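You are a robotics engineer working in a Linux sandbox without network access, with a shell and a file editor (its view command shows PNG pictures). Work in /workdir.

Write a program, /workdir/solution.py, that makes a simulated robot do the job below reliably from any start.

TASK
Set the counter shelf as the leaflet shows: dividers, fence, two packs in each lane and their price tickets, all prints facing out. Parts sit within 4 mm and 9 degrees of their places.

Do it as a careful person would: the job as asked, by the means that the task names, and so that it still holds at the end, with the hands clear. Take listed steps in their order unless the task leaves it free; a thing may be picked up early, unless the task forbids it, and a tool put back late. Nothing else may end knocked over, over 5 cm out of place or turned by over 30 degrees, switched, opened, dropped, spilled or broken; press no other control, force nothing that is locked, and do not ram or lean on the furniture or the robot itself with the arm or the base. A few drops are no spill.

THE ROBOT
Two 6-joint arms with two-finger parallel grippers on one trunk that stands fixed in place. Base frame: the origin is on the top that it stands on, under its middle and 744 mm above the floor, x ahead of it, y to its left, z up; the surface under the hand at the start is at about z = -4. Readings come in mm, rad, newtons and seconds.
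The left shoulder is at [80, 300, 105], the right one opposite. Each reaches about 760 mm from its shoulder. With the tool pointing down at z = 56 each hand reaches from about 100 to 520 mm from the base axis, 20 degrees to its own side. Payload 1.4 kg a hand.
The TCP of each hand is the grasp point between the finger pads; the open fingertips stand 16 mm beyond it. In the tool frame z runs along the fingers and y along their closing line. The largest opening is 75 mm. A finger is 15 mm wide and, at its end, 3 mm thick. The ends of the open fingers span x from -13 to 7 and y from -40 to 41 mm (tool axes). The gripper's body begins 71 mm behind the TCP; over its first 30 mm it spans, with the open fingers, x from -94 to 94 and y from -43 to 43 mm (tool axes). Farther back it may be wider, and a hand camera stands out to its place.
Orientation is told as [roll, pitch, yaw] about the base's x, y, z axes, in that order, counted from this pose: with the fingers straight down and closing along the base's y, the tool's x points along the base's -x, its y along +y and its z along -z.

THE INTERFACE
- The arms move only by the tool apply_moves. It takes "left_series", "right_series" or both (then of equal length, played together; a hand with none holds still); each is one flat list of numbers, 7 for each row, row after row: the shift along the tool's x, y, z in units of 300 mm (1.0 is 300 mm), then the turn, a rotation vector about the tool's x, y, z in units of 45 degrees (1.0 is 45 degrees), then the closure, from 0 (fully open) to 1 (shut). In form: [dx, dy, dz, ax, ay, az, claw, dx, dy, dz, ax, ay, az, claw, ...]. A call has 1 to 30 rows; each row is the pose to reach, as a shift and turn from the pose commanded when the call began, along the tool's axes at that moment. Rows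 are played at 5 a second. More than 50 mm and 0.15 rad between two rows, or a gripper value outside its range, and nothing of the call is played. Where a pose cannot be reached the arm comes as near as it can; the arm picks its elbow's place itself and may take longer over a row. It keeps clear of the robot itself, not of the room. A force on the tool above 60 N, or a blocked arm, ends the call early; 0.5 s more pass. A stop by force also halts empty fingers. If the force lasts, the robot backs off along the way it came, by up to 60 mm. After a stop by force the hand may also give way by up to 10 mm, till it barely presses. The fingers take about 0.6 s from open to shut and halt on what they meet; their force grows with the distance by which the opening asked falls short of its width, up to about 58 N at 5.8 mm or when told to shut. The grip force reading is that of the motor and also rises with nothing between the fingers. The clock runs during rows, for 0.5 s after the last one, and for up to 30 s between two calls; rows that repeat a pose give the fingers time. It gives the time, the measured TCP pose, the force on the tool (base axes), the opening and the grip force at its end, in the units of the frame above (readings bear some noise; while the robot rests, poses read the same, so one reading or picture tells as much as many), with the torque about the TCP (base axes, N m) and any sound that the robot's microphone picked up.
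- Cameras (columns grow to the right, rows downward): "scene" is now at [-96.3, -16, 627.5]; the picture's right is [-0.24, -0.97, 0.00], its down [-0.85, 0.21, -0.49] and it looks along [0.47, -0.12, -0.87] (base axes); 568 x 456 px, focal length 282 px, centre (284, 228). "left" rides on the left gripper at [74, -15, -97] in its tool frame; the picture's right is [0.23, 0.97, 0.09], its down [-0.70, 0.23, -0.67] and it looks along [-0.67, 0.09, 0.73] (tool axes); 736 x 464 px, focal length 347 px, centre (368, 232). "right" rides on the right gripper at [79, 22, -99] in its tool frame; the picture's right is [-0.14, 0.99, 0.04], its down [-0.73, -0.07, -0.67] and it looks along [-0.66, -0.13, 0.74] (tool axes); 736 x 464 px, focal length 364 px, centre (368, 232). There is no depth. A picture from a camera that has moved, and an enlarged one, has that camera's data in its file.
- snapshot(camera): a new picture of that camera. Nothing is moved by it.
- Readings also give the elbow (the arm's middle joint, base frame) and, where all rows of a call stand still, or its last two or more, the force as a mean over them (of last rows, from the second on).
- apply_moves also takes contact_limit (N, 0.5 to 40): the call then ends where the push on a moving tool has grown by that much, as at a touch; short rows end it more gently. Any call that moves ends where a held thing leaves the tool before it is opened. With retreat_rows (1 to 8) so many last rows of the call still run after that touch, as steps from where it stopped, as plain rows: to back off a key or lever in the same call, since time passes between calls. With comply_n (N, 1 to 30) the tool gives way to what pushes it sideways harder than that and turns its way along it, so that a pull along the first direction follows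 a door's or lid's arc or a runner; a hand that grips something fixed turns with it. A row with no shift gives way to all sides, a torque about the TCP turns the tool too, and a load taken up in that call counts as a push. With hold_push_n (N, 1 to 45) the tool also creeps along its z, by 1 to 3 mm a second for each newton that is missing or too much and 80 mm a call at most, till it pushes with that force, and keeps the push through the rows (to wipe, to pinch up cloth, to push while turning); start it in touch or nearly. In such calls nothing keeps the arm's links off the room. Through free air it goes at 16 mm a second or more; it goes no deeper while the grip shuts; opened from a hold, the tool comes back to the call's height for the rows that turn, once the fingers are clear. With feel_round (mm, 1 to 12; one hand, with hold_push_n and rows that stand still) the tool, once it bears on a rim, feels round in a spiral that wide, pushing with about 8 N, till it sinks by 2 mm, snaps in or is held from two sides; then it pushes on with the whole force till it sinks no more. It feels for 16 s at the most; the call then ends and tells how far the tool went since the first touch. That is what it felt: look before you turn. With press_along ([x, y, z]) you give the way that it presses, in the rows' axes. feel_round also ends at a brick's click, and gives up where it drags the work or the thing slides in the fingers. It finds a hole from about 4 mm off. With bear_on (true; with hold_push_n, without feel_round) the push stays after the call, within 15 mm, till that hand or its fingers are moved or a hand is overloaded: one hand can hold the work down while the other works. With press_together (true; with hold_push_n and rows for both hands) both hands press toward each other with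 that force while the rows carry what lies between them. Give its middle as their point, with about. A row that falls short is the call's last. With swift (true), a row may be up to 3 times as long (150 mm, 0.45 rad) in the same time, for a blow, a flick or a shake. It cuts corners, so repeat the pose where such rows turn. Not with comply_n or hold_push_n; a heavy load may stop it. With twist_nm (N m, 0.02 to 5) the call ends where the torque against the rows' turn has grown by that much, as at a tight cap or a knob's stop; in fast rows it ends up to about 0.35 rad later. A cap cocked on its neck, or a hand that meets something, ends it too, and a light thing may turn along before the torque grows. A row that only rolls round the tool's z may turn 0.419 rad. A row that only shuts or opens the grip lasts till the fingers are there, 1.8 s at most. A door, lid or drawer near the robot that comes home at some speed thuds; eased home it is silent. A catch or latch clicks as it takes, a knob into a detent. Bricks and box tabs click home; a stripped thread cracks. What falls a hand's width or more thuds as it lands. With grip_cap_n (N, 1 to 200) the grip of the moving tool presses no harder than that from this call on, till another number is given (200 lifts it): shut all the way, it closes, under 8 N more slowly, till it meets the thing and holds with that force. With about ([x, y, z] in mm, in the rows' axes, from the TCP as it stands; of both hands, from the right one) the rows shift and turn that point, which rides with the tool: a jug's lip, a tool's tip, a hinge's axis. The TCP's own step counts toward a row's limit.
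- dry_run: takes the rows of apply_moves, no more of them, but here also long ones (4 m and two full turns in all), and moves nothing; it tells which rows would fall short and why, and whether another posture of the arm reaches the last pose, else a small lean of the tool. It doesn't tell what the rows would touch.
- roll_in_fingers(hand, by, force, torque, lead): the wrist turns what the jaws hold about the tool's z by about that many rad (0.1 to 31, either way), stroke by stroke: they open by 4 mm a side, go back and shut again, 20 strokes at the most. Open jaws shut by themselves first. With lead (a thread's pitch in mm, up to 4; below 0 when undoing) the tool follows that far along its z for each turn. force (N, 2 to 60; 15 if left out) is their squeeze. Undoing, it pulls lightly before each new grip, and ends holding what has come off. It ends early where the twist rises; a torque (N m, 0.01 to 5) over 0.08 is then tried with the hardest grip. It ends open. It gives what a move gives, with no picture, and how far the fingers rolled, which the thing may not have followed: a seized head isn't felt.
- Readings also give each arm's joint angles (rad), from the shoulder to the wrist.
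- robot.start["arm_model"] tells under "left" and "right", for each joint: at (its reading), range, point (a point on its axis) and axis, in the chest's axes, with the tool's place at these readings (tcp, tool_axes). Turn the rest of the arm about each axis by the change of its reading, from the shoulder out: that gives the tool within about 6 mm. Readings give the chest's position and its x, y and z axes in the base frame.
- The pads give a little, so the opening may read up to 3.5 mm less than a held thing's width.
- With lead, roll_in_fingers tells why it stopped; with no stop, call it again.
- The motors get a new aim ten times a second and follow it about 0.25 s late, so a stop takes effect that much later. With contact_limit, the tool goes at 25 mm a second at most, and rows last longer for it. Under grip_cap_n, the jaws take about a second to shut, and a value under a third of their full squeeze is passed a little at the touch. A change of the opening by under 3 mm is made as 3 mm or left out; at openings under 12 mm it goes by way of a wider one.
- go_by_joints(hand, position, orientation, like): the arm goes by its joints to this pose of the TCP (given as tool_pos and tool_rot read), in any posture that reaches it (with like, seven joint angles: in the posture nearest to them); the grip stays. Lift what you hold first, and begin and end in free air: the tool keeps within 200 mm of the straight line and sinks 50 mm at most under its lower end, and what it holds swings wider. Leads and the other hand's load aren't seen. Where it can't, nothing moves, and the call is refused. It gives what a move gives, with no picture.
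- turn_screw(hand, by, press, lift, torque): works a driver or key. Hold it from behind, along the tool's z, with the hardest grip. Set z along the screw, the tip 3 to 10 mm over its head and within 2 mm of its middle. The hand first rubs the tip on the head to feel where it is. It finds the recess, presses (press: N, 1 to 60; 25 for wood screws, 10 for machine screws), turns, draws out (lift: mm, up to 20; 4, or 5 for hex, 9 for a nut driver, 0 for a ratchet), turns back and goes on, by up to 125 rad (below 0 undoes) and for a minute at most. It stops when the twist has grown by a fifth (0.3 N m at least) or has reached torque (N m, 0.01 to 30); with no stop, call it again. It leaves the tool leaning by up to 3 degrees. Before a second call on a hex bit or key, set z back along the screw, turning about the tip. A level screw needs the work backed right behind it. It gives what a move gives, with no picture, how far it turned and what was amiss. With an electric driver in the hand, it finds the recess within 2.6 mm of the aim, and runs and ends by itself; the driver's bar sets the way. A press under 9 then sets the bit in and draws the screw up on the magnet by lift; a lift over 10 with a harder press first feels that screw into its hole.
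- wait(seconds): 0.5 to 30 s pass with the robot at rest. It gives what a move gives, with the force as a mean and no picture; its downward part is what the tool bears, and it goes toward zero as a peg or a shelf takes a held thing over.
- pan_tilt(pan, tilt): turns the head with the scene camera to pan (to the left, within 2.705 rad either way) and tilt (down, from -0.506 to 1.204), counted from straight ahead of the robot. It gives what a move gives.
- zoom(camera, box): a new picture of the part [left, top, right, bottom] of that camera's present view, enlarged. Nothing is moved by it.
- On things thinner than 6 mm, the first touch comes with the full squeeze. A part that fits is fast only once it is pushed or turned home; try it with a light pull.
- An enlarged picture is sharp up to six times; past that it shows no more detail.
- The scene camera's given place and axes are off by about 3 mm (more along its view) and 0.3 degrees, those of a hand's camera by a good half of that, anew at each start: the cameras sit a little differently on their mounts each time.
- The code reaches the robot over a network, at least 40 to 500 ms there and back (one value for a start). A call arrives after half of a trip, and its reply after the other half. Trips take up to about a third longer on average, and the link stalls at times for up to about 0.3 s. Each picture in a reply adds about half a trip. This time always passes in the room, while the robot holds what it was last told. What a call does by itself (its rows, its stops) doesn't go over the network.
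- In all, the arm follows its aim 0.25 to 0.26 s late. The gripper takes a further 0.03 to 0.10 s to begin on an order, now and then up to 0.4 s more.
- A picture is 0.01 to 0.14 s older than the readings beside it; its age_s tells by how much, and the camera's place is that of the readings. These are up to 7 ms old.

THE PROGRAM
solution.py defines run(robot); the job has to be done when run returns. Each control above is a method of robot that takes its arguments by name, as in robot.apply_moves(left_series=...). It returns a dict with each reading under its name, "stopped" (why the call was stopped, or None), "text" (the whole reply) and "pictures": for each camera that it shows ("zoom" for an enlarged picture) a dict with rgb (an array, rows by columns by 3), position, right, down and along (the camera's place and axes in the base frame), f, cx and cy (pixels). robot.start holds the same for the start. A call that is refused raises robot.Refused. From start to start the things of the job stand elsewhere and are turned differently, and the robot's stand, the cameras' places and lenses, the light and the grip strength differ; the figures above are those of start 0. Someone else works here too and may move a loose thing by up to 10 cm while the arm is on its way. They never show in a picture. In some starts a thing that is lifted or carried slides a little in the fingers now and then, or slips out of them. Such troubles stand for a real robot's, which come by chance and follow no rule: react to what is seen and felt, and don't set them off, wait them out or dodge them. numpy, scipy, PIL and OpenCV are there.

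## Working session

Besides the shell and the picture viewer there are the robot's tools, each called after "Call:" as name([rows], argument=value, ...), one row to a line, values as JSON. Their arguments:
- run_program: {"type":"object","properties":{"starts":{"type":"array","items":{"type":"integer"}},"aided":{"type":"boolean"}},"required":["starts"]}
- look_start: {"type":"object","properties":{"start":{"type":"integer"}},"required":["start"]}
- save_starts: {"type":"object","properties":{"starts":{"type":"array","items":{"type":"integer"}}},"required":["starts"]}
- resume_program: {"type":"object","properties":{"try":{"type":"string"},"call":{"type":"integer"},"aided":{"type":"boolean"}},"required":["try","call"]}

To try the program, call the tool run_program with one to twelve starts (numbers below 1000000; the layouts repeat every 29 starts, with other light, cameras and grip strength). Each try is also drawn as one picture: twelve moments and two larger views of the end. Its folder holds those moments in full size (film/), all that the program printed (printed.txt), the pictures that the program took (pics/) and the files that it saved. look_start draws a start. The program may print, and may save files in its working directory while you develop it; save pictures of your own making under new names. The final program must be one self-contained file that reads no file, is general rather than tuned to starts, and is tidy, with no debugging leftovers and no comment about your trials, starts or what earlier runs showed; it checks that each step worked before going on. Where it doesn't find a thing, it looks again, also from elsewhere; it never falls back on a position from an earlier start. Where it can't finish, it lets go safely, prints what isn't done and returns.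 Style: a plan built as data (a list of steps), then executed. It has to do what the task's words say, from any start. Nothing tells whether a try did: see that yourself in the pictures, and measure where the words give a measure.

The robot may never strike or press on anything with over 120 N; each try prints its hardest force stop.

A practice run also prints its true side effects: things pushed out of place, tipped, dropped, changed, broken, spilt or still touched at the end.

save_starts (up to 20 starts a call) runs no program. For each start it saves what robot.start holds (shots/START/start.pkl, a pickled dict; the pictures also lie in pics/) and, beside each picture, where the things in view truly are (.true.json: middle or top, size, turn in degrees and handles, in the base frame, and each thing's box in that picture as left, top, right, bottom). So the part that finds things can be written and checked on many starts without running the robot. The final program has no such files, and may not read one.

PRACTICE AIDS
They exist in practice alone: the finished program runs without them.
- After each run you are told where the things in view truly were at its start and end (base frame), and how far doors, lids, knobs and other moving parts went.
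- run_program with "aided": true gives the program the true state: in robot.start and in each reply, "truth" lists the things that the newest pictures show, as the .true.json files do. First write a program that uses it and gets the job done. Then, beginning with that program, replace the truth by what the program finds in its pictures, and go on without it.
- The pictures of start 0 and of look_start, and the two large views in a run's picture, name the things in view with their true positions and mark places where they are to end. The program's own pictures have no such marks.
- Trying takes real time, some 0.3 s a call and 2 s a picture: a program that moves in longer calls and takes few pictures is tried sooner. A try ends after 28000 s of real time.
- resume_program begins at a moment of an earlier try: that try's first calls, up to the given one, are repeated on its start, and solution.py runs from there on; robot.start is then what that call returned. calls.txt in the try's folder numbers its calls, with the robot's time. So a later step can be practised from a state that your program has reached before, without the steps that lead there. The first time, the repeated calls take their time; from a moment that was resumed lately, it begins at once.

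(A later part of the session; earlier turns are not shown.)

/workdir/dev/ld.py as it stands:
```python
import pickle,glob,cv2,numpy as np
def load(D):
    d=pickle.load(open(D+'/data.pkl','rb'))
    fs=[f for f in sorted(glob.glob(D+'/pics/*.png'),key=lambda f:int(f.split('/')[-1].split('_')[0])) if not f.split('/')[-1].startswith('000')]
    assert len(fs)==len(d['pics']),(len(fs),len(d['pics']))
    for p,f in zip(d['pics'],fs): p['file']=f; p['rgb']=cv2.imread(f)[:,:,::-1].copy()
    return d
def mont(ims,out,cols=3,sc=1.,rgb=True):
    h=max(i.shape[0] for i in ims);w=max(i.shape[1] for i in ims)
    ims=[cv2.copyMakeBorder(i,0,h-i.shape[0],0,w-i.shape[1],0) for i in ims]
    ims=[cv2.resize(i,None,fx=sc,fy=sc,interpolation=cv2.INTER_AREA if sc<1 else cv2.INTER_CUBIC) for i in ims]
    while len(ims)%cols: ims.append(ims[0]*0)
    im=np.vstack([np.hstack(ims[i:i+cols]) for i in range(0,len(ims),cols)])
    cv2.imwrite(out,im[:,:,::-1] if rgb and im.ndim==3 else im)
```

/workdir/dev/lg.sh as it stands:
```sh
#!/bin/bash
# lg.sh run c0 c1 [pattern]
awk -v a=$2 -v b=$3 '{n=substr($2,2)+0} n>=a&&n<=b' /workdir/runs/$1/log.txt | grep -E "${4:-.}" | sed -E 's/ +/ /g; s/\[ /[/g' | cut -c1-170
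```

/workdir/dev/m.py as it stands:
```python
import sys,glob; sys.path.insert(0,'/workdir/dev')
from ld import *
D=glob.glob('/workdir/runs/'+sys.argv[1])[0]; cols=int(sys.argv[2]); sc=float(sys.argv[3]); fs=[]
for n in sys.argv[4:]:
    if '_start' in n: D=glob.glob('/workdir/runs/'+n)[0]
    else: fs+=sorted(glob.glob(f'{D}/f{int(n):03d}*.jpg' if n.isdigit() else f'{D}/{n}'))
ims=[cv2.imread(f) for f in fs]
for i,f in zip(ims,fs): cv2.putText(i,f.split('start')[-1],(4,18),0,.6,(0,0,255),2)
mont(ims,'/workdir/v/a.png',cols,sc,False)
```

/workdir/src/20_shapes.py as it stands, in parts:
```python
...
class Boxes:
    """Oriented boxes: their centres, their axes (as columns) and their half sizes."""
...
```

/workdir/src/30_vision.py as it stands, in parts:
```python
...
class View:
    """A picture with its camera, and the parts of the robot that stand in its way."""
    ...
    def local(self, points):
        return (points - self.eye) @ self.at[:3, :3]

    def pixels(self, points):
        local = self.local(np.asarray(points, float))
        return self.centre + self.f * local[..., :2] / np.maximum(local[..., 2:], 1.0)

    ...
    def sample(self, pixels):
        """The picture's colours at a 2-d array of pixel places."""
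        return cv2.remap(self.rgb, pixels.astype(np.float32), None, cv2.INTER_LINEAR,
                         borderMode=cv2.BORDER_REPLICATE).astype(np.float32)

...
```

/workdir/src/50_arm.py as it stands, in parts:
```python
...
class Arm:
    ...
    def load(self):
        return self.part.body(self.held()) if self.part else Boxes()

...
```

Call:
run_program(starts=[1,2,3,5,6,8,9,10,12,13,15,16], aided=true)

```text
start 1: the program ran to its end; ended at 405 s after 301 calls; force stops 0; side effects: none; picture: runs/033_start1/film.png
truly, at the start (base frame, mm): counter shelf middle [345.0, -63.0, 66.0], turned 129.0 degrees; shelf divider middle [191.0, 231.0, 30.0], turned -84.0 degrees; shelf divider middle [205.0, 202.0, 30.0], turned -87.0 degrees; shelf divider middle [202.0, 162.0, 30.0], turned -91.0 degrees; front fence middle [189.0, -67.0, 24.0], turned -84.0 degrees; tape pack middle [243.0, -467.0, 40.0], turned -40.0 degrees; tape pack middle [346.0, -390.0, 40.0], turned 125.0 degrees; red price ticket middle [267.0, -279.0, 24.0], turned 96.0 degrees; crayon box middle [260.0, 356.0, 48.0], turned -76.0 degrees; crayon box middle [393.0, 164.0, 48.0], turned -61.0 degrees; yellow price ticket middle [229.0, -277.0, 24.0], turned -70.0 degrees; chalk box middle [456.0, -416.0, 44.0], turned 70.0 degrees; chalk box middle [295.0, 192.0, 44.0], turned 162.0 degrees; blue price ticket middle [256.0, -372.0, 24.0], turned 98.0 degrees; glue stick pack middle [410.0, 266.0, 46.0], turned 112.0 degrees; glue stick pack middle [484.0, -248.0, 46.0], turned -80.0 degrees
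truly, at the end (base frame, mm): counter shelf middle [345.0, -63.0, 66.0], turned 129.0 degrees; front fence middle [355.0, -43.0, 33.0], turned -68.0 degrees; tape pack middle [243.0, -467.0, 40.0], turned -40.0 degrees; tape pack middle [477.0, -361.0, 27.0], turned 60.0 degrees; red price ticket middle [267.0, -279.0, 24.0], turned 96.0 degrees; crayon box middle [333.0, 259.0, 27.0], turned 36.0 degrees; crayon box middle [393.0, 164.0, 48.0], turned -61.0 degrees; yellow price ticket middle [229.0, -277.0, 24.0], turned -70.0 degrees; chalk box middle [456.0, -416.0, 44.0], turned 70.0 degrees; chalk box middle [295.0, 192.0, 44.0], turned 162.0 degrees; blue price ticket middle [299.0, -446.0, 17.0], turned 103.0 degrees; glue stick pack middle [410.0, 266.0, 46.0], turned 112.0 degrees; glue stick pack middle [484.0, -248.0, 46.0], turned -80.0 degrees; orange price ticket middle [262.0, -404.0, 7.0], turned -103.0 degrees
divider [148.  94.  93.] ([140.0, 92.0, 24.0], 1)
fence [334. -53. 204.] ([355.0, -43.0, 33.0], 90)
red pack [ 416. -317.  143.] ([477.0, -361.0, 27.0], 90)
blue ticket [ 301. -393.   99.] ([299.0, -446.0, 17.0], 0)
yellow pack [290. 334. 146.] ([333.0, 259.0, 27.0], 90)
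orange ticket [ 270. -400.  100.] None
Traceback (most recent call last):
  File "solution.py", line 2343, in _run
    rig.travel(L,[L.q,posture('left',tool((1,-1,0),(0,0,1),C))]); rig.open_to(L,46); rig.open_to(R,14)
    ~~~~~~~~~~^^^^^^^^^^^^^^^^^^^^^^^^^^^^^^^^^^^^^^^^^^^^^^^^^^
  File "solution.py", line 1555, in travel
    self.follow(arm, [q for a, b in zip(corners, corners[1:]) for q in steps_between(arm.hand, a, b)])
                                                                       ~~~~~~~~~~~~~^^^^^^^^^^^^^^^^
  File "solution.py", line 154, in steps_between
    count = math.ceil(np.abs(goal - start).max() / 0.13)
                             ~~~~~^~~~~~~
TypeError: unsupported operand type(s) for -: 'NoneType' and 'float'
cpu 33 calls 300

start 2: the program ran to its end; ended at 393 s after 223 calls; force stops 0; side effects: none; picture: runs/033_start2/film.png
truly, at the start (base frame, mm): counter shelf middle [367.0, -149.0, 52.0], turned 103.0 degrees; shelf divider middle [238.0, 159.0, 19.0], turned -79.0 degrees; shelf divider middle [229.0, 131.0, 19.0], turned -72.0 degrees; shelf divider middle [239.0, 82.0, 19.0], turned -79.0 degrees; front fence middle [246.0, -138.0, 14.0], turned -79.0 degrees; tape pack middle [405.0, -384.0, 29.0], turned -163.0 degrees; tape pack middle [293.0, 209.0, 29.0], turned -30.0 degrees; red price ticket middle [296.0, -363.0, 14.0], turned -79.0 degrees; crayon box middle [488.0, -96.0, 36.0], turned -179.0 degrees; crayon box middle [332.0, 301.0, 36.0], turned -20.0 degrees; yellow price ticket middle [339.0, -347.0, 14.0], turned 101.0 degrees; chalk box middle [218.0, -375.0, 32.0], turned 5.0 degrees; chalk box middle [231.0, 280.0, 32.0], turned 151.0 degrees; blue price ticket middle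 [355.0, -425.0, 14.0], turned 100.0 degrees; glue stick pack middle [492.0, -179.0, 34.0], turned -136.0 degrees; glue stick pack middle [225.0, -500.0, 34.0], turned -133.0 degrees
truly, at the end (base frame, mm): counter shelf middle [335.0, -160.0, 52.0], turned 101.0 degrees; shelf divider middle [238.0, 159.0, 19.0], turned -79.0 degrees; shelf divider middle [229.0, 131.0, 19.0], turned -72.0 degrees; shelf divider middle [287.0, 37.0, -6.0], turned -58.0 degrees; front fence middle [246.0, -138.0, 14.0], turned -79.0 degrees; tape pack middle [405.0, -384.0, 29.0], turned -163.0 degrees; tape pack middle [293.0, 209.0, 29.0], turned -30.0 degrees; red price ticket middle [271.0, -446.0, -6.0], turned 135.0 degrees; crayon box middle [488.0, -96.0, 36.0], turned -179.0 degrees; chalk box middle [236.0, -407.0, 32.0], turned 5.0 degrees; blue price ticket middle [355.0, -425.0, 14.0], turned 100.0 degrees; glue stick pack middle [492.0, -179.0, 34.0], turned -136.0 degrees; glue stick pack middle [225.0, -500.0, 34.0], turned -133.0 degrees; orange price ticket middle [322.0, -431.0, 14.0], turned -72.0 degrees
divider [247.  83.  79.] ([287.0, 37.0, -6.0], 90)
setback fence something holds the right arm back
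setback orange pack the shelf has been moved
red ticket [ 297. -363.   69.] ([271.0, -446.0, -6.0], 90)
blue pack [ 229. -402.  105.] ([236.0, -407.0, 32.0], 0)
yellow ticket [ 355. -326.  100.] ([358.0, -327.0, 8.0], 0)
Traceback (most recent call last):
  File "solution.py", line 2343, in _run
    rig.travel(L,[L.q,posture('left',tool((1,-1,0),(0,0,1),C))]); rig.open_to(L,46); rig.open_to(R,14)
    ~~~~~~~~~~^^^^^^^^^^^^^^^^^^^^^^^^^^^^^^^^^^^^^^^^^^^^^^^^^^
  File "solution.py", line 1555, in travel
    self.follow(arm, [q for a, b in zip(corners, corners[1:]) for q in steps_between(arm.hand, a, b)])
                                                                       ~~~~~~~~~~~~~^^^^^^^^^^^^^^^^
  File "solution.py", line 154, in steps_between
    count = math.ceil(np.abs(goal - start).max() / 0.13)
                             ~~~~~^~~~~~~
TypeError: unsupported operand type(s) for -: 'NoneType' and 'float'
cpu 30 calls 222

start 3: the program ran to its end; ended at 311 s after 282 calls; force stops 0; side effects: none; picture: runs/033_start3/film.png
truly, at the start (base frame, mm): counter shelf middle [290.0, -272.0, 58.0], turned -99.0 degrees; shelf divider middle [223.0, -5.0, 22.0], turned -93.0 degrees; shelf divider middle [221.0, -46.0, 22.0], turned -93.0 degrees; shelf divider middle [216.0, -76.0, 22.0], turned -96.0 degrees; front fence middle [174.0, -299.0, 15.0], turned -93.0 degrees; tape pack middle [439.0, -139.0, 32.0], turned 68.0 degrees; tape pack middle [203.0, 47.0, 32.0], turned -157.0 degrees; red price ticket middle [175.0, -609.0, 15.0], turned -101.0 degrees; crayon box middle [412.0, -364.0, 40.0], turned -149.0 degrees; crayon box middle [85.0, -577.0, 40.0], turned 87.0 degrees; yellow price ticket middle [196.0, -608.0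, 15.0], turned -103.0 degrees; chalk box middle [355.0, -541.0, 36.0], turned -159.0 degrees; chalk box middle [368.0, -46.0, 36.0], turned 149.0 degrees; blue price ticket middle [218.0, -520.0, 15.0], turned -93.0 degrees; glue stick pack middle [245.0, -676.0, 38.0], turned 44.0 degrees; glue stick pack middle [35.0, -489.0, 38.0], turned 102.0 degrees
truly, at the end (base frame, mm): counter shelf middle [290.0, -272.0, 58.0], turned -99.0 degrees; shelf divider middle [223.0, -5.0, 22.0], turned -93.0 degrees; shelf divider middle [236.0, -47.0, 22.0], turned -93.0 degrees; shelf divider middle [216.0, -76.0, 22.0], turned -96.0 degrees; front fence middle [193.0, -248.0, 5.0], turned -94.0 degrees; tape pack middle [439.0, -139.0, 32.0], turned 68.0 degrees; tape pack middle [203.0, 47.0, 32.0], turned -157.0 degrees; red price ticket middle [175.0, -609.0, 15.0], turned -101.0 degrees; crayon box middle [412.0, -364.0, 40.0], turned -149.0 degrees; crayon box middle [85.0, -577.0, 40.0], turned 87.0 degrees; yellow price ticket middle [196.0, -608.0, 15.0], turned -103.0 degrees; chalk box middle [355.0, -541.0, 36.0], turned -159.0 degrees; chalk box middle [368.0, -46.0, 36.0], turned 149.0 degrees; blue price ticket middle [218.0, -520.0, 15.0], turned -93.0 degrees; glue stick pack middle [245.0, -676.0, 38.0], turned 44.0 degrees; glue stick pack middle [60.0, -493.0, 38.0], turned 102.0 degrees
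divider [238. -46.  77.] ([236.0, -47.0, 22.0], 0)
fence [ 234. -253.  123.] ([193.0, -248.0, 5.0], 133)
setback yellow pack the yellow pack is not where it was
orange pack [  61. -479.   90.] ([60.0, -493.0, 38.0], 0)
cpu 30 calls 281

start 5: the program ran to its end; ended at 420 s after 221 calls; force stops 0; side effects: none; picture: runs/033_start5/film.png
truly, at the start (base frame, mm): counter shelf middle [372.0, 165.0, 58.0], turned -89.0 degrees; shelf divider middle [286.0, 426.0, 23.0], turned -95.0 degrees; shelf divider middle [252.0, 388.0, 23.0], turned -89.0 degrees; shelf divider middle [257.0, 352.0, 23.0], turned -82.0 degrees; front fence middle [225.0, 125.0, 17.0], turned -93.0 degrees; tape pack middle [329.0, -282.0, 33.0], turned 137.0 degrees; tape pack middle [107.0, -5.0, 33.0], turned -57.0 degrees; red price ticket middle [268.0, -98.0, 17.0], turned -93.0 degrees; crayon box middle [169.0, 406.0, 41.0], turned 61.0 degrees; crayon box middle [515.0, -240.0, 41.0], turned -140.0 degrees; yellow price ticket middle [254.0, -186.0, 17.0], turned -87.0 degrees; chalk box middle [173.0, 229.0, 37.0], turned -3.0 degrees; chalk box middle [491.0, 68.0, 37.0], turned -170.0 degrees; blue price ticket middle [232.0, -93.0, 17.0], turned -100.0 degrees; glue stick pack middle [403.0, 512.0, 39.0], turned -1.0 degrees; glue stick pack middle [482.0, -161.0, 39.0], turned 156.0 degrees
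truly, at the end (base frame, mm): 
divider [322. 431.  89.] ([320.0, 424.0, 88.0], 1)
fence [257. 132.  62.] ([225.0, 125.0, 17.0], 0)
orange pack [406. 147. 211.] ([403.0, 512.0, 39.0], 0)
blue ticket [283.   7.  94.] ([232.0, -93.0, 17.0], 0)
yellow pack [187. 416. 115.] ([169.0, 406.0, 41.0], 0)
red ticket [342.  91. 141.] ([268.0, -98.0, 17.0], 0)
cpu 30 calls 220

start 6: the program ran to its end; ended at 333 s after 337 calls; force stops 0; side effects: none; picture: runs/033_start6/film.png
truly, at the start (base frame, mm): counter shelf middle [301.0, -35.0, 63.0], turned -97.0 degrees; shelf divider middle [250.0, 266.0, 28.0], turned -97.0 degrees; shelf divider middle [232.0, 240.0, 28.0], turned -86.0 degrees; shelf divider middle [249.0, 184.0, 28.0], turned -97.0 degrees; front fence middle [181.0, -24.0, 22.0], turned -97.0 degrees; tape pack middle [3.0, -126.0, 38.0], turned -103.0 degrees; tape pack middle [332.0, -415.0, 38.0], turned 94.0 degrees; red price ticket middle [174.0, -324.0, 22.0], turned 77.0 degrees; crayon box middle [502.0, 265.0, 46.0], turned 57.0 degrees; crayon box middle [417.0, -41.0, 46.0], turned 92.0 degrees; yellow price ticket middle [175.0, -237.0, 22.0], turned -103.0 degrees; chalk box middle [380.0, 265.0, 42.0], turned -121.0 degrees; chalk box middle [355.0, 152.0, 42.0], turned 150.0 degrees; blue price ticket middle [201.0, -328.0, 22.0], turned 83.0 degrees; glue stick pack middle [412.0, -162.0, 44.0], turned -140.0 degrees; glue stick pack middle [313.0, -256.0, 44.0], turned -128.0 degrees
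truly, at the end (base frame, mm): counter shelf middle [301.0, -35.0, 63.0], turned -97.0 degrees; shelf divider middle [300.0, 356.0, 22.0], turned -83.0 degrees; shelf divider middle [232.0, 240.0, 28.0], turned -86.0 degrees; shelf divider middle [249.0, 184.0, 28.0], turned -97.0 degrees; front fence middle [243.0, -21.0, 41.0], turned -97.0 degrees; crayon box middle [502.0, 265.0, 46.0], turned 57.0 degrees; crayon box middle [417.0, -41.0, 46.0], turned 92.0 degrees; chalk box middle [384.0, 242.0, 42.0], turned -119.0 degrees; chalk box middle [355.0, 152.0, 42.0], turned 150.0 degrees; glue stick pack middle [412.0, -162.0, 44.0], turned -140.0 degrees; blue swirl top middle [346.0, 417.0, 17.0], turned 43.0 degrees; orange swirl top middle [447.0, 466.0, 17.0], turned 119.0 degrees; tester sign middle [492.0, 444.0, 55.0], turned -97.0 degrees
divider [264. 364.  92.] ([300.0, 356.0, 22.0], 0)
fence [245. -15.  80.] ([243.0, -21.0, 41.0], 0)
red pack [ 379. -415.  130.] ([410.0, -447.0, 18.0], 90)
blue pack [389. 252. 121.] ([384.0, 242.0, 42.0], 0)
cpu 29 calls 336

start 8: the program ran to its end; ended at 442 s after 340 calls; force stops 0; side effects: none; picture: runs/033_start8/film.png
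truly, at the start (base frame, mm): counter shelf middle [343.0, 172.0, 52.0], turned -107.0 degrees; shelf divider middle [202.0, 457.0, 20.0], turned -85.0 degrees; shelf divider middle [215.0, 420.0, 20.0], turned -85.0 degrees; shelf divider middle [225.0, 373.0, 20.0], turned -77.0 degrees; front fence middle [205.0, 175.0, 14.0], turned -82.0 degrees; tape pack middle [437.0, -210.0, 29.0], turned -38.0 degrees; tape pack middle [433.0, 6.0, 29.0], turned 49.0 degrees; red price ticket middle [269.0, -62.0, 14.0], turned -83.0 degrees; crayon box middle [367.0, 517.0, 36.0], turned 19.0 degrees; crayon box middle [134.0, -148.0, 36.0], turned -140.0 degrees; yellow price ticket middle [236.0, -61.0, 14.0], turned -100.0 degrees; chalk box middle [295.0, 419.0, 33.0], turned -129.0 degrees; chalk box middle [227.0, 540.0, 33.0], turned 123.0 degrees; blue price ticket middle [222.0, -138.0, 14.0], turned 92.0 degrees; glue stick pack middle [74.0, 461.0, 35.0], turned -45.0 degrees; glue stick pack middle [142.0, -53.0, 35.0], turned -177.0 degrees
truly, at the end (base frame, mm): counter shelf middle [343.0, 172.0, 52.0], turned -107.0 degrees; front fence middle [221.0, 171.0, 8.0], turned -85.0 degrees; tape pack middle [437.0, -210.0, 29.0], turned -38.0 degrees; tape pack middle [433.0, 6.0, 29.0], turned 49.0 degrees; red price ticket middle [271.0, -61.0, 14.0], turned -85.0 degrees; crayon box middle [134.0, -148.0, 36.0], turned -140.0 degrees; yellow price ticket middle [236.0, -61.0, 14.0], turned -100.0 degrees; blue price ticket middle [198.0, -193.0, -6.0], turned 69.0 degrees; glue stick pack middle [142.0, -53.0, 35.0], turned -177.0 degrees; orange price ticket middle [269.0, -91.0, 19.0], turned -174.0 degrees
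divider [254. 473. 178.] ([268.0, 487.0, -6.0], 90)
fence [222. 171.  59.] ([221.0, 171.0, 8.0], 0)
yellow pack [379. 480.  70.] ([379.0, 481.0, 36.0], 0)
orange ticket [ 267. -105.  142.] None
setback red pack the red pack faces the other way
blue ticket [ 225. -140.  108.] ([198.0, -193.0, -6.0], 90)
Traceback (most recent call last):
  File "solution.py", line 2343, in _run
    rig.travel(L,[L.q,posture('left',tool((1,-1,0),(0,0,1),C))]); rig.open_to(L,46); rig.open_to(R,14)
    ~~~~~~~~~~^^^^^^^^^^^^^^^^^^^^^^^^^^^^^^^^^^^^^^^^^^^^^^^^^^
  File "solution.py", line 1555, in travel
    self.follow(arm, [q for a, b in zip(corners, corners[1:]) for q in steps_between(arm.hand, a, b)])
                                                                       ~~~~~~~~~~~~~^^^^^^^^^^^^^^^^
  File "solution.py", line 154, in steps_between
    count = math.ceil(np.abs(goal - start).max() / 0.13)
                             ~~~~~^~~~~~~
TypeError: unsupported operand type(s) for -: 'NoneType' and 'float'
cpu 32 calls 339

start 9: the program ran to its end; ended at 468 s after 223 calls; force stops 0; side effects: none; picture: runs/033_start9/film.png
truly, at the start (base frame, mm): counter shelf middle [335.0, -23.0, 62.0], turned -95.0 degrees; shelf divider middle [276.0, 288.0, 27.0], turned -90.0 degrees; shelf divider middle [265.0, 246.0, 27.0], turned -96.0 degrees; shelf divider middle [266.0, 223.0, 27.0], turned -92.0 degrees; front fence middle [222.0, 10.0, 21.0], turned -92.0 degrees; tape pack middle [157.0, 104.0, 37.0], turned -153.0 degrees; tape pack middle [437.0, -260.0, 37.0], turned 141.0 degrees; red price ticket middle [228.0, -291.0, 21.0], turned -82.0 degrees; crayon box middle [493.0, 145.0, 45.0], turned -103.0 degrees; crayon box middle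 [330.0, -345.0, 45.0], turned -101.0 degrees; yellow price ticket middle [276.0, -225.0, 21.0], turned -92.0 degrees; chalk box middle [370.0, 405.0, 41.0], turned -169.0 degrees; chalk box middle [308.0, 348.0, 41.0], turned 25.0 degrees; blue price ticket middle [239.0, -206.0, 21.0], turned -104.0 degrees; glue stick pack middle [472.0, -67.0, 43.0], turned -81.0 degrees; glue stick pack middle [143.0, -28.0, 43.0], turned -178.0 degrees
truly, at the end (base frame, mm): counter shelf middle [335.0, -23.0, 62.0], turned -95.0 degrees; shelf divider middle [468.0, 267.0, 0.0], turned -68.0 degrees; front fence middle [307.0, -17.0, 37.0], turned -95.0 degrees; tape pack middle [459.0, -319.0, 37.0], turned 151.0 degrees; red price ticket middle [228.0, -291.0, 21.0], turned -82.0 degrees; crayon box middle [493.0, 145.0, 45.0], turned -103.0 degrees; crayon box middle [330.0, -345.0, 45.0], turned -101.0 degrees; yellow price ticket middle [282.0, -374.0, 0.0], turned -103.0 degrees; chalk box middle [379.0, 410.0, 41.0], turned -169.0 degrees; chalk box middle [308.0, 348.0, 41.0], turned 24.0 degrees; blue price ticket middle [239.0, -206.0, 21.0], turned -104.0 degrees; glue stick pack middle [472.0, -67.0, 43.0], turned -81.0 degrees; orange price ticket middle [265.0, -285.0, 21.0], turned -92.0 degrees; leaflet middle [622.0, -21.0, 126.0], turned -91.0 degrees
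divider [313. 275. 109.] ([468.0, 267.0, 0.0], 90)
fence [303. -11.  94.] ([307.0, -17.0, 37.0], 3)
red pack [ 449. -313.   92.] ([459.0, -319.0, 37.0], 0)
yellow ticket [ 285. -174.  106.] ([282.0, -374.0, 0.0], 90)
blue pack [371. 415.  82.] ([379.0, 410.0, 41.0], 0)
orange ticket [ 262. -269.   74.] None
cpu 31 calls 222

start 10: the program ran to its end; ended at 425 s after 383 calls; force stops 0; side effects: none; picture: runs/033_start10/film.png
truly, at the start (base frame, mm): counter shelf middle [374.0, -24.0, 52.0], turned -64.0 degrees; shelf divider middle [217.0, 176.0, 18.0], turned -90.0 degrees; shelf divider middle [219.0, 149.0, 18.0], turned -84.0 degrees; shelf divider middle [226.0, 123.0, 18.0], turned -78.0 degrees; front fence middle [239.0, -97.0, 12.0], turned -78.0 degrees; tape pack middle [425.0, 272.0, 28.0], turned 118.0 degrees; tape pack middle [416.0, 178.0, 28.0], turned -104.0 degrees; red price ticket middle [338.0, -302.0, 12.0], turned -78.0 degrees; crayon box middle [510.0, -359.0, 35.0], turned -37.0 degrees; yellow price ticket middle [355.0, -376.0, 12.0], turned 102.0 degrees; chalk box middle [324.0, 264.0, 32.0], turned -108.0 degrees; chalk box middle [601.0, -307.0, 32.0], turned -145.0 degrees; blue price ticket middle [306.0, -310.0, 12.0], turned 109.0 degrees; glue stick pack middle [401.0, -264.0, 33.0], turned 157.0 degrees; glue stick pack middle [153.0, 242.0, 33.0], turned 151.0 degrees; orange price ticket middle [325.0, -387.0, 12.0], turned -64.0 degrees
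truly, at the end (base frame, mm): counter shelf middle [374.0, -24.0, 52.0], turned -64.0 degrees; shelf divider middle [304.0, 103.0, 12.0], turned -73.0 degrees; shelf divider middle [219.0, 149.0, 18.0], turned -84.0 degrees; shelf divider middle [226.0, 123.0, 18.0], turned -78.0 degrees; front fence middle [332.0, -35.0, 22.0], turned -64.0 degrees; tape pack middle [416.0, 178.0, 28.0], turned -104.0 degrees; crayon box middle [334.0, -517.0, 35.0], turned 172.0 degrees; crayon box middle [510.0, -359.0, 35.0], turned -37.0 degrees; chalk box middle [324.0, 264.0, 32.0], turned -108.0 degrees; chalk box middle [601.0, -307.0, 32.0], turned -145.0 degrees; glue stick pack middle [401.0, -264.0, 33.0], turned 157.0 degrees; glue stick pack middle [136.0, 276.0, 15.0], turned 175.0 degrees
divider [284.  98. 107.] ([304.0, 103.0, 12.0], 0)
fence [324. -40. 115.] ([332.0, -35.0, 22.0], 0)
red pack [415. 291.  74.] ([474.0, 317.0, 9.0], 90)
orange pack [170. 228.  91.] ([136.0, 276.0, 15.0], 90)
Traceback (most recent call last):
  File "solution.py", line 2343, in _run
    rig.travel(L,[L.q,posture('left',tool((1,-1,0),(0,0,1),C))]); rig.open_to(L,46); rig.open_to(R,14)
    ~~~~~~~~~~^^^^^^^^^^^^^^^^^^^^^^^^^^^^^^^^^^^^^^^^^^^^^^^^^^
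  File "solution.py", line 1555, in travel
    self.follow(arm, [q for a, b in zip(corners, corners[1:]) for q in steps_between(arm.hand, a, b)])
                                                                       ~~~~~~~~~~~~~^^^^^^^^^^^^^^^^
  File "solution.py", line 154, in steps_between
    count = math.ceil(np.abs(goal - start).max() / 0.13)
                             ~~~~~^~~~~~~
TypeError: unsupported operand type(s) for -: 'NoneType' and 'float'
cpu 30 calls 382

start 12: the program ran to its end; ended at 436 s after 243 calls; force stops 0; side effects: none; picture: runs/033_start12/film.png
truly, at the start (base frame, mm): counter shelf middle [323.0, -107.0, 58.0], turned -91.0 degrees; shelf divider middle [250.0, 170.0, 25.0], turned -91.0 degrees; shelf divider middle [240.0, 122.0, 25.0], turned -88.0 degrees; shelf divider middle [234.0, 98.0, 25.0], turned -93.0 degrees; front fence middle [223.0, -135.0, 19.0], turned -88.0 degrees; tape pack middle [465.0, -126.0, 34.0], turned 100.0 degrees; tape pack middle [251.0, 260.0, 34.0], turned -110.0 degrees; red price ticket middle [238.0, -360.0, 19.0], turned -86.0 degrees; crayon box middle [350.0, -521.0, 42.0], turned -37.0 degrees; crayon box middle [504.0, 121.0, 42.0], turned -150.0 degrees; yellow price ticket middle [275.0, -354.0, 19.0], turned -88.0 degrees; chalk box middle [396.0, -371.0, 38.0], turned 28.0 degrees; chalk box middle [117.0, -104.0, 38.0], turned 13.0 degrees; glue stick pack middle [489.0, -488.0, 40.0], turned -68.0 degrees; glue stick pack middle [456.0, 182.0, 40.0], turned 79.0 degrees; tester sign middle [451.0, 375.0, 53.0], turned -88.0 degrees
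truly, at the end (base frame, mm): counter shelf middle [323.0, -107.0, 58.0], turned -91.0 degrees; front fence middle [240.0, -179.0, 2.0], turned -91.0 degrees; red price ticket middle [253.0, -325.0, 9.0], turned -98.0 degrees; crayon box middle [350.0, -521.0, 42.0], turned -37.0 degrees; yellow price ticket middle [277.0, -355.0, 19.0], turned -88.0 degrees; chalk box middle [401.0, -372.0, 38.0], turned 26.0 degrees; chalk box middle [117.0, -104.0, 38.0], turned 13.0 degrees; blue price ticket middle [269.0, -436.0, 19.0], turned -83.0 degrees; glue stick pack middle [489.0, -488.0, 40.0], turned -68.0 degrees; orange price ticket middle [270.0, -364.0, 20.0], turned -90.0 degrees
divider [270.  11.  98.] ([161.0, -2.0, -1.0], 90)
fence [ 211. -189.   93.] ([240.0, -179.0, 2.0], 102)
yellow pack [501. 116. 145.] ([574.0, 71.0, 17.0], 89)
red ticket [ 269. -339.  102.] ([252.0, -325.0, 8.0], 81)
blue pack [ 375. -374.  209.] ([401.0, -372.0, 38.0], 0)
orange ticket [ 247. -355.   96.] None
cpu 32 calls 242

start 13: the program ran to its end; ended at 350 s after 208 calls; force stops 0; side effects: none; picture: runs/033_start13/film.png
truly, at the start (base frame, mm): counter shelf middle [396.0, -159.0, 57.0], turned 1.0 degrees; shelf divider middle [260.0, 44.0, 24.0], turned -88.0 degrees; shelf divider middle [261.0, 7.0, 24.0], turned -88.0 degrees; shelf divider middle [264.0, -20.0, 24.0], turned -86.0 degrees; front fence middle [235.0, -249.0, 18.0], turned -88.0 degrees; tape pack middle [98.0, -12.0, 33.0], turned -86.0 degrees; tape pack middle [413.0, -285.0, 33.0], turned -9.0 degrees; crayon box middle [93.0, -100.0, 41.0], turned -6.0 degrees; crayon box middle [457.0, -24.0, 41.0], turned -144.0 degrees; yellow price ticket middle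 [277.0, -544.0, 18.0], turned 100.0 degrees; chalk box middle [387.0, 63.0, 37.0], turned 74.0 degrees; chalk box middle [256.0, -642.0, 37.0], turned -171.0 degrees; blue price ticket middle [252.0, -547.0, 18.0], turned -88.0 degrees; glue stick pack middle [397.0, -383.0, 39.0], turned -143.0 degrees; glue stick pack middle [339.0, -312.0, 39.0], turned 121.0 degrees; orange price ticket middle [304.0, -477.0, 18.0], turned -95.0 degrees
truly, at the end (base frame, mm): counter shelf middle [396.0, -159.0, 57.0], turned 1.0 degrees; shelf divider middle [384.0, 14.0, -2.0], turned -94.0 degrees; shelf divider middle [260.0, 7.0, 24.0], turned -88.0 degrees; shelf divider middle [264.0, -20.0, 24.0], turned -86.0 degrees; front fence middle [235.0, -250.0, 18.0], turned -88.0 degrees; crayon box middle [457.0, -24.0, 41.0], turned -144.0 degrees; chalk box middle [434.0, 123.0, 21.0], turned -136.0 degrees; glue stick pack middle [394.0, -383.0, 39.0], turned -146.0 degrees; glue stick pack middle [339.0, -312.0, 39.0], turned 121.0 degrees
divider [259.  46. 142.] ([384.0, 15.0, -2.0], 90)
fence [ 232. -252.   93.] ([235.0, -250.0, 18.0], 0)
orange pack [ 403. -386.   85.] ([394.0, -383.0, 39.0], 0)
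red ticket [ 299. -513.   90.] ([273.0, -485.0, 9.0], 105)
blue pack [387.  64. 146.] ([434.0, 123.0, 21.0], 90)
Traceback (most recent call last):
  File "solution.py", line 2343, in _run
    rig.travel(L,[L.q,posture('left',tool((1,-1,0),(0,0,1),C))]); rig.open_to(L,46); rig.open_to(R,14)
    ~~~~~~~~~~^^^^^^^^^^^^^^^^^^^^^^^^^^^^^^^^^^^^^^^^^^^^^^^^^^
  File "solution.py", line 1555, in travel
    self.follow(arm, [q for a, b in zip(corners, corners[1:]) for q in steps_between(arm.hand, a, b)])
                                                                       ~~~~~~~~~~~~~^^^^^^^^^^^^^^^^
  File "solution.py", line 154, in steps_between
    count = math.ceil(np.abs(goal - start).max() / 0.13)
                             ~~~~~^~~~~~~
TypeError: unsupported operand type(s) for -: 'NoneType' and 'float'
cpu 32 calls 207

start 15: the program ran to its end; ended at 389 s after 529 calls; force stops 0; side effects: none; picture: runs/033_start15/film.png
truly, at the start (base frame, mm): counter shelf middle [385.0, -19.0, 59.0], turned -97.0 degrees; shelf divider middle [298.0, 268.0, 24.0], turned -98.0 degrees; shelf divider middle [286.0, 240.0, 24.0], turned -94.0 degrees; shelf divider middle [287.0, 209.0, 24.0], turned -98.0 degrees; front fence middle [220.0, -19.0, 18.0], turned -98.0 degrees; tape pack middle [123.0, -75.0, 34.0], turned -16.0 degrees; tape pack middle [549.0, -383.0, 34.0], turned 22.0 degrees; red price ticket middle [208.0, -238.0, 18.0], turned -109.0 degrees; crayon box middle [163.0, 5.0, 42.0], turned 10.0 degrees; crayon box middle [486.0, 191.0, 42.0], turned 143.0 degrees; yellow price ticket middle [239.0, -313.0, 18.0], turned -97.0 degrees; chalk box middle [165.0, 330.0, 38.0], turned -76.0 degrees; chalk box middle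 [501.0, 287.0, 38.0], turned 89.0 degrees; blue price ticket middle [203.0, -318.0, 18.0], turned 79.0 degrees; glue stick pack middle [365.0, 299.0, 40.0], turned -136.0 degrees; glue stick pack middle [416.0, -321.0, 40.0], turned 166.0 degrees
truly, at the end (base frame, mm): counter shelf middle [385.0, -19.0, 59.0], turned -97.0 degrees; front fence middle [250.0, -36.0, -3.0], turned -101.0 degrees; tape pack middle [123.0, -75.0, 34.0], turned -16.0 degrees; tape pack middle [549.0, -383.0, 34.0], turned 22.0 degrees; red price ticket middle [218.0, -239.0, 3.0], turned -99.0 degrees; yellow price ticket middle [244.0, -314.0, 8.0], turned -98.0 degrees; blue price ticket middle [274.0, -328.0, -3.0], turned 82.0 degrees; glue stick pack middle [416.0, -321.0, 40.0], turned 166.0 degrees; orange price ticket middle [279.0, -251.0, -3.0], turned 82.0 degrees; leaflet middle [598.0, -106.0, 124.0], turned -92.0 degrees
divider [409.  42.  86.] ([404.0, 45.0, 41.0], 10)
fence [239. -29.  74.] ([250.0, -36.0, -3.0], 90)
yellow pack [164.  31. 155.] ([159.0, 32.0, 42.0], 0)
blue ticket [ 245. -330.   99.] ([274.0, -328.0, -3.0], 90)
setback red pack the red pack faces the other way
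orange ticket [ 252. -233.   99.] None
cpu 31 calls 528

start 16: the program ran to its end; ended at 384 s after 213 calls; force stops 0; side effects: none; picture: runs/033_start16/film.png
truly, at the start (base frame, mm): counter shelf middle [373.0, 41.0, 59.0], turned -71.0 degrees; shelf divider middle [330.0, 353.0, 27.0], turned -102.0 degrees; shelf divider middle [334.0, 324.0, 27.0], turned -111.0 degrees; shelf divider middle [300.0, 299.0, 27.0], turned -111.0 degrees; front fence middle [234.0, 75.0, 21.0], turned -102.0 degrees; tape pack middle [183.0, 117.0, 36.0], turned -103.0 degrees; tape pack middle [248.0, -285.0, 36.0], turned -173.0 degrees; red price ticket middle [194.0, -144.0, 21.0], turned -102.0 degrees; crayon box middle [353.0, -272.0, 44.0], turned 49.0 degrees; crayon box middle [237.0, 396.0, 44.0], turned 72.0 degrees; yellow price ticket middle [197.0, -228.0, 21.0], turned -87.0 degrees; chalk box middle [447.0, 289.0, 40.0], turned 168.0 degrees; chalk box middle [296.0, -165.0, 40.0], turned 60.0 degrees; blue price ticket middle [225.0, -142.0, 21.0], turned -85.0 degrees; glue stick pack middle [423.0, 408.0, 42.0], turned 95.0 degrees; glue stick pack middle [419.0, -383.0, 42.0], turned -60.0 degrees
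truly, at the end (base frame, mm): counter shelf middle [373.0, 41.0, 59.0], turned -71.0 degrees; front fence middle [262.0, 50.0, 14.0], turned -91.0 degrees; tape pack middle [248.0, -285.0, 36.0], turned -173.0 degrees; red price ticket middle [194.0, -144.0, 21.0], turned -102.0 degrees; crayon box middle [349.0, -271.0, 44.0], turned 44.0 degrees; yellow price ticket middle [251.0, -205.0, 9.0], turned 18.0 degrees; chalk box middle [296.0, -165.0, 40.0], turned 60.0 degrees; blue price ticket middle [183.0, -93.0, 2.0], turned -177.0 degrees; glue stick pack middle [386.0, -310.0, 18.0], turned -59.0 degrees; orange price ticket middle [168.0, -220.0, 21.0], turned -105.0 degrees
divider [363. 348. 131.] ([355.0, 348.0, 27.0], 0)
fence [276.  47.  89.] ([262.0, 50.0, 14.0], 124)
red pack [189. 117.  94.] ([182.0, 117.0, 36.0], 0)
yellow ticket [ 241. -213.   98.] ([251.0, -205.0, 9.0], 90)
orange pack [ 451. -284.   88.] ([386.0, -310.0, 18.0], 90)
blue ticket [ 237. -138.   96.] ([183.0, -93.0, 2.0], 90)
cpu 32 calls 212
```

```bash
cd /workdir; dev/lg.sh 033_start2 95 135 | cut -c1-150 | head -30; echo; dev/lg.sh 033_start5 0 400 'PRINT|STOP|False|None|SOUND' | head -12; wc -l runs/033_start5/truth.txt; echo; grep -n -B1 -A1 "yellow pack False" runs/033_start3/log.txt | cut -c1-170
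```

```text
 115 c113 MOVE divider ('right', 'shelf', 1.5, [235.0, 80.0], [360.0, -216.0], 'z', [-0.17, -0.0, -0.98], 'y', [0.0, 1.0, 0.0])
 137 c116 open 14.8 15.2 0.1
 137 c117 locate r True s0.82/1590 [-0.4 -0.5 -0.9 -0.3 0.2 -0.1]
 137 c117 refit divider True #12 s0.82/96 [1. -0. 0.5 -0. -0. 0.1] front 0.0 False ERR [-0. -0. 0.4] t0
 141 c118 glide 6 off [-0.4 -0.5 -0.2] trim [0. 0. 0.3]
 141 c119 locate r True s0.82/1341 [-0.8 0.1 -0.2 -0.2 0.2 0. ]
 141 c119 refit divider True #13 s0.75/61 [-0.2 0.1 -0. -0. -0. -0.1] front 0.0 False ERR [0.1 0.2 0.4] t0
 146 c120 glide 7 off [0.3 1.6 1.9] trim [0.1 0.2 0.3]
 146 c121 locate r True s0.82/1078 [-1. 0.5 -0.2 -0.2 0.1 0.1]
 146 c121 refit divider True #14 s0.63/83 [0.5 0.5 0. -0. 0. -0.2] front 0.0 False ERR [0.5 -0.4 0.4] t0
 149 c122 open 0 3.0 36.5
 153 c123 glide 6 off [-0.3 0. 0.1] trim [0. -0.6 0.5]
 158 c126 open 75 74.9 0.1
 174 c132 locate l True s0.76/2082 [1.9 -0.2 1.6 0.1 -0.2 -0.1]
 188 c135 locate r True s0.82/928 [-3.8 3. -0.2 0.2 0. 0.1]

 112 c81 refit divider True #12 s0.52/116 [0.1 0.6 -0.2 -0. 0. -0.1] front 0.0 False ERR [-1.3 -0.1 0.1] t0
 115 c83 refit divider True #13 s0.30/115 [0.2 -0.2 -0. -0. 0. -0.1] front 0.0 False ERR [-1.1 -0. 0.1] t0
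 119 c85 refit divider False #14 s0.24/68 [0. 0.5 0. -0. 0. -0.4] front 0.0 False ERR [-1.1 -0. 0.1] t0
 119 c86 refit divider True #15 s0.48/139 [0.3 0. -0.1 0. -0. 0.2] front 0.0 False ERR [-1.1 0.3 0. ] t0
 157 c104 refit fence True #17 s0.88/37 [-0.2 0. 0. 0. 0. 0. ] front 0.0 False ERR [-0.4 0.1 0.1] t0
 160 c106 refit fence True #18 s0.82/43 [0.4 -0. 0. 0. -0. -0. ] front 0.0 False ERR [-0.4 0.5 0.1] t0
 164 c108 refit fence True #19 s0.74/42 [-0.2 0. -0. -0. -0. 0. ] front 0.0 False ERR [-0.4 0.3 0.1] t0
 215 c128 refit orange pack True #21 s0.96/121 [-0.5 0.3 0.2 0. -0. 0.3] front 1.4 False ERR [-1.4 0.8 -0. ] t0
 218 c130 refit orange pack True #22 s0.94/132 [-0.3 -0.2 0.2 0. 0. -0. ] front 4.6 False ERR [-1.3 0.5 0.2] t0
 223 c132 refit orange pack True #23 s0.92/165 [0.2 -0.1 -0. 0. 0. -0. ] front 8.1 False ERR [-1.2 0.7 0.1] t0
 233 c137 SOUND heard: thud
 253 c145 locate l False #24 s0.19/265 [1.7 -1. 1. -0. -0.1 -0.1]
90 runs/033_start5/truth.txt

45-   258 c252   locate r True s0.62/258 [-1.8 -1.4  1.  -0.1  0.1  0.1]
46:   258 c252   refit yellow pack False #21 s0.22/122 [ -4.8  -8.7   0.2  -0.   -0.  -18.7] front 0.0 False ERR [-14.3   2.8   0.2] t0
47:   258 c253   refit yellow pack False #22 s0.34/222 [  0.7 -10.6   1.1  -0.   -0.  -14.5] front 0.0 False ERR [-14.3   2.8   0.2] t0
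48-   258 c254 MOVE red ticket None
```

```bash
cd /workdir; cat > dev/f1.py <<'E'
from lib import *
def mk(v):
    p=dict(v[0]); p['rgb']=cv2.imdecode(p['rgb'],1); w=View(p,v[1],Boxes(*v[2])); w.white=v[3]; return w
def cases(pat='033*'):
    for f in sorted(glob.glob(f'runs/{pat}/fallen.pkl'),key=lambda f:int(f.split('start')[1].split('/')[0])):
        for k,c in enumerate(pickle.load(open(f,'rb'))): yield f.split('start')[1].split('/')[0],c
def cropv(v,p,r,n=330):
    u=v.pixels(np.array(p,float)); k=v.f/v.local(np.array(p,float))[2]; z=n/(2*r*k)
    g=np.stack(np.meshgrid(np.arange(n),np.arange(n)),-1); w=View(dict(rgb=v.sample((g-n/2)/z+u),f=v.f*z,cx=0,cy=0),v.at,v.blockers); w.centre=(v.centre-u)*z+n/2; return w
if __name__=='__main__':
    ims=[]
    for s,c in cases():
        if c['name']==sys.argv[1] and s in sys.argv[2:]:
            for v in c['views']: ims.append(cropv(mk(v),c['truth']['centre'],80,240).rgb)
    mont(ims,'v/a.png',6)
E
python dev/f1.py divider 2 8 9 12 13 15 10 1
```

```text
(no output)
```

View /workdir/v/a.png

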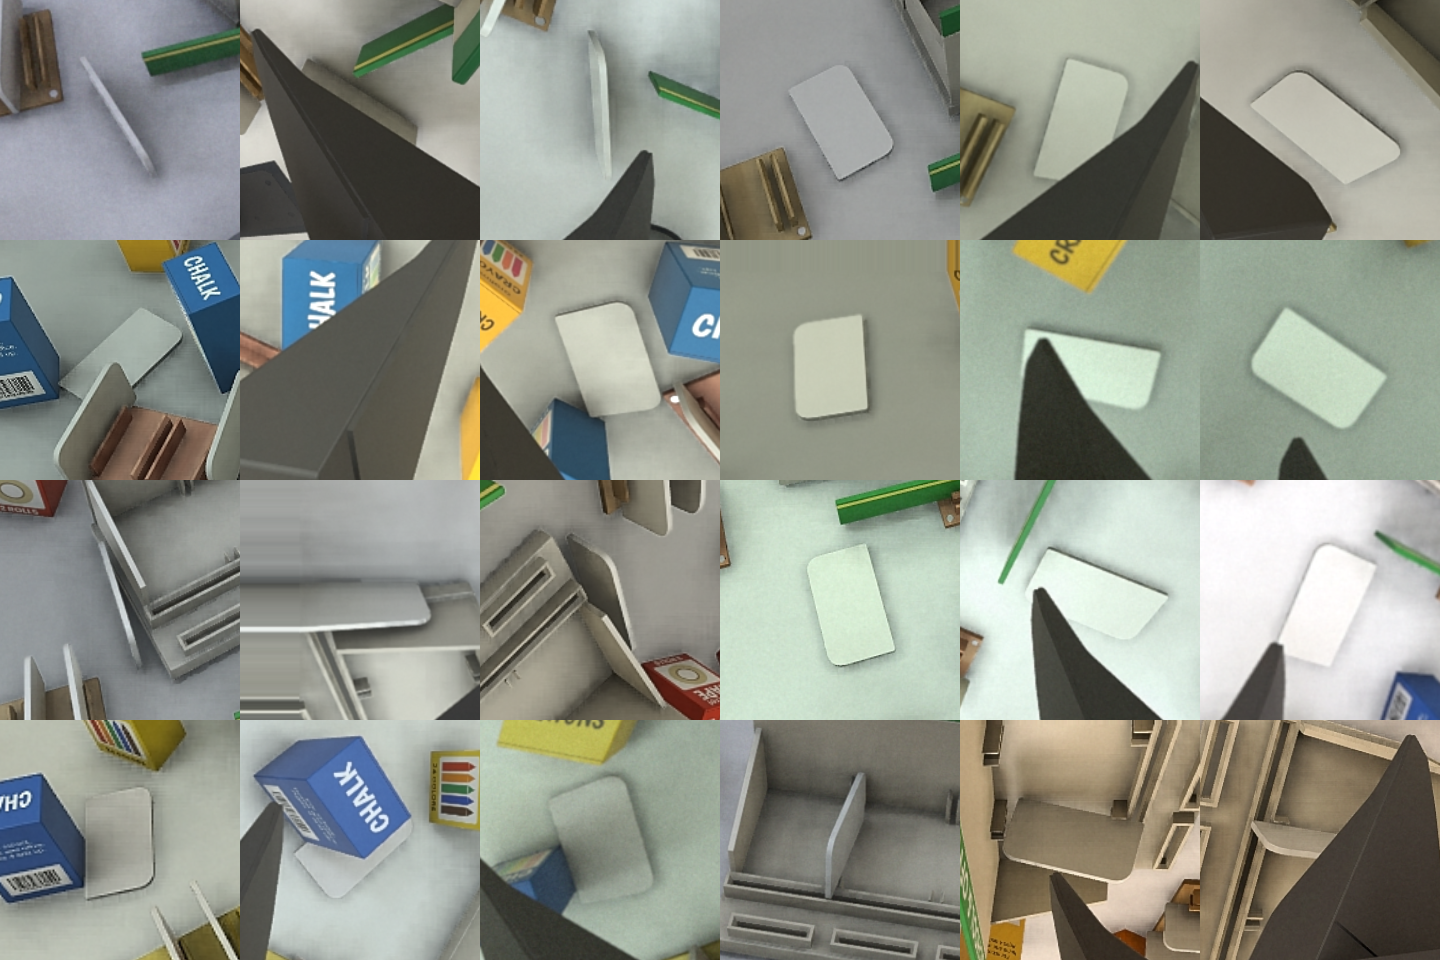

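```bash
cd /workdir; dev/lg.sh 033_start2 136 160 | cut -c1-150 | head -22; echo; cut -d' ' -f1 runs/033_start5/truth.txt | tail -12 | tr '\n' ' '; dev/lg.sh 033_start5 137 221 'locate|SOUND' | cut -c1-80| head -30; python dev/m.py 033_start5 3 .6 24 033_start3 21 22
```

```text
 188 c136 MOVE fence ('right', 'shelf', 2.5, [244.0, -139.0], [391.0, -143.0], 'z', [0.0, 0.0, -1.0], 'y', [-0.0, -1.0, -0.0])
 199 c139 watch #16 s0.72/278 [-1.9 -1. -0.2]
 202 c140 open 21.5 22.0 1.3
 202 c141 locate r True s0.43/830 [-2. -3.8 -0.8 0.1 0.2 -0.2]
 202 c141 refit fence True #17 s0.83/152 [-0.4 -0.7 0.3 -0. 0. -0.1] front 0.0 False ERR [-0.5 25. -0.7] t0
 206 c142 glide 8 off [11.9 4.8 3.3] trim [0.1 -0.6 0.3]
 212 c143 glide 13 off [1. -0.5 -0.6] trim [0.1 -0.6 0.3]
 212 c145 watch #18 s0.22/825 [3. 7.4 0.2]
 212 c145 MOVE orange pack ('right', 'shelf', 1.5, [490.0, -179.0], [301.0, -66.0], 'z', [0.0, 0.0, -1.0], 'y', [1.0, 0.0, 0.0])
 223 c149 watch #20 s0.83/936 [5.1 7.8 3.4]
 223 c150 MOVE red ticket ('right', 'shelf', 0.7, [295.0, -361.0], [406.0, -243.0], 'z', [-0.17, -0.0, -0.98], 'y', [0.0, 1.0, 0.0])
 236 c154 open 11.6 11.8 0.0
 236 c155 locate r True s0.76/730 [0.4 -3.7 -0.6 -0.2 0.4 0. ]
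 236 c155 refit red ticket True #22 s0.85/59 [0.1 -0.9 0.1 0. 0. -0.8] front 0.9 False ERR [-0.4 -0.8 -0.6] t0
 240 c156 glide 4 off [-0.4 -0.2 -0.1] trim [0.1 -0.6 0.3]
 240 c157 locate r True s0.74/696 [0.3 -0.1 -0. -0. 0.2 0.1]
 240 c157 refit red ticket True #23 s0.81/64 [0.1 0.6 -0.1 -0. 0. -0.1] front 0.9 False ERR [0.2 -1. -0.8] t0
 244 c158 glide 5 off [0.1 -1. 0.6] trim [0.2 -0.6 0.3]
 244 c159 locate r True s0.72/648 [0.6 0. 0.2 -0. 0.1 0.1]
 244 c159 refit red ticket True #24 s0.75/65 [0.1 0. -0. -0. 0. -0.1] front 0.9 False ERR [0.2 -1.2 -0.8] t0
 247 c160 open 0 3.0 30.4

79 80 81 82 83 84 85 86 87 88 89 90  233 c137 SOUND heard: thud
 247 c143 locate l True s0.45/219 [5.5 -0.9 0.4 -0.1 -0.4 -0.5]
 253 c145 locate l False #24 s0.19/265 [1.7 -1. 1. -0. -0.1 -0.1]
 262 c150 locate l True s0.82/366 [-1.8 0.6 -0.4 -0. 0.2 -0. ]
 266 c152 locate l True s0.80/305 [-0.2 0. -0.2 -0. 0.1 -0.1]
 269 c154 locate l True s0.81/254 [0.6 0. -0.5 0. 0. 0.1]
 294 c165 locate r True s0.77/1935 [-0.5 0.5 -0.8 0.1 0.1 0.2]
 300 c167 locate r True s0.77/802 [-0.9 0.6 0.9 -0.2 0.3 -0.1]
 317 c177 locate l True s0.77/199 [-1.7 -0.3 0.9 -0. 0.1 0.1]
 321 c179 locate l True s0.83/193 [0.6 0.5 0.2 0.1 0.1 0. ]
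 324 c181 locate l True s0.77/206 [0. -0.2 0.4 0. 0. -0.1]
 349 c192 locate r True s0.63/782 [0.6 -0.2 1.3 0.5 0. 0.2]
 363 c196 locate l True s0.61/414 [0.5 -1. -0.9 0.1 0.3 0.2]
 375 c202 locate l True s0.74/466 [-0.8 -0.3 -0. -0.1 0.1 -0.1]
 378 c204 locate l True s0.76/400 [0.3 0.2 0.5 0. 0.1 -0.1]
 382 c206 locate l True s0.78/290 [1.3 0.8 0.3 0. 0.1 0.2]
 392 c211 SOUND heard: thud
 407 c217 locate l True s0.85/528 [-1. -0.8 -0.7 0. -0. -0.1]
 417 c220 locate r True s0.75/1431 [-0.8 1.3 -1.2 -0.1 -0. 0.3]
```

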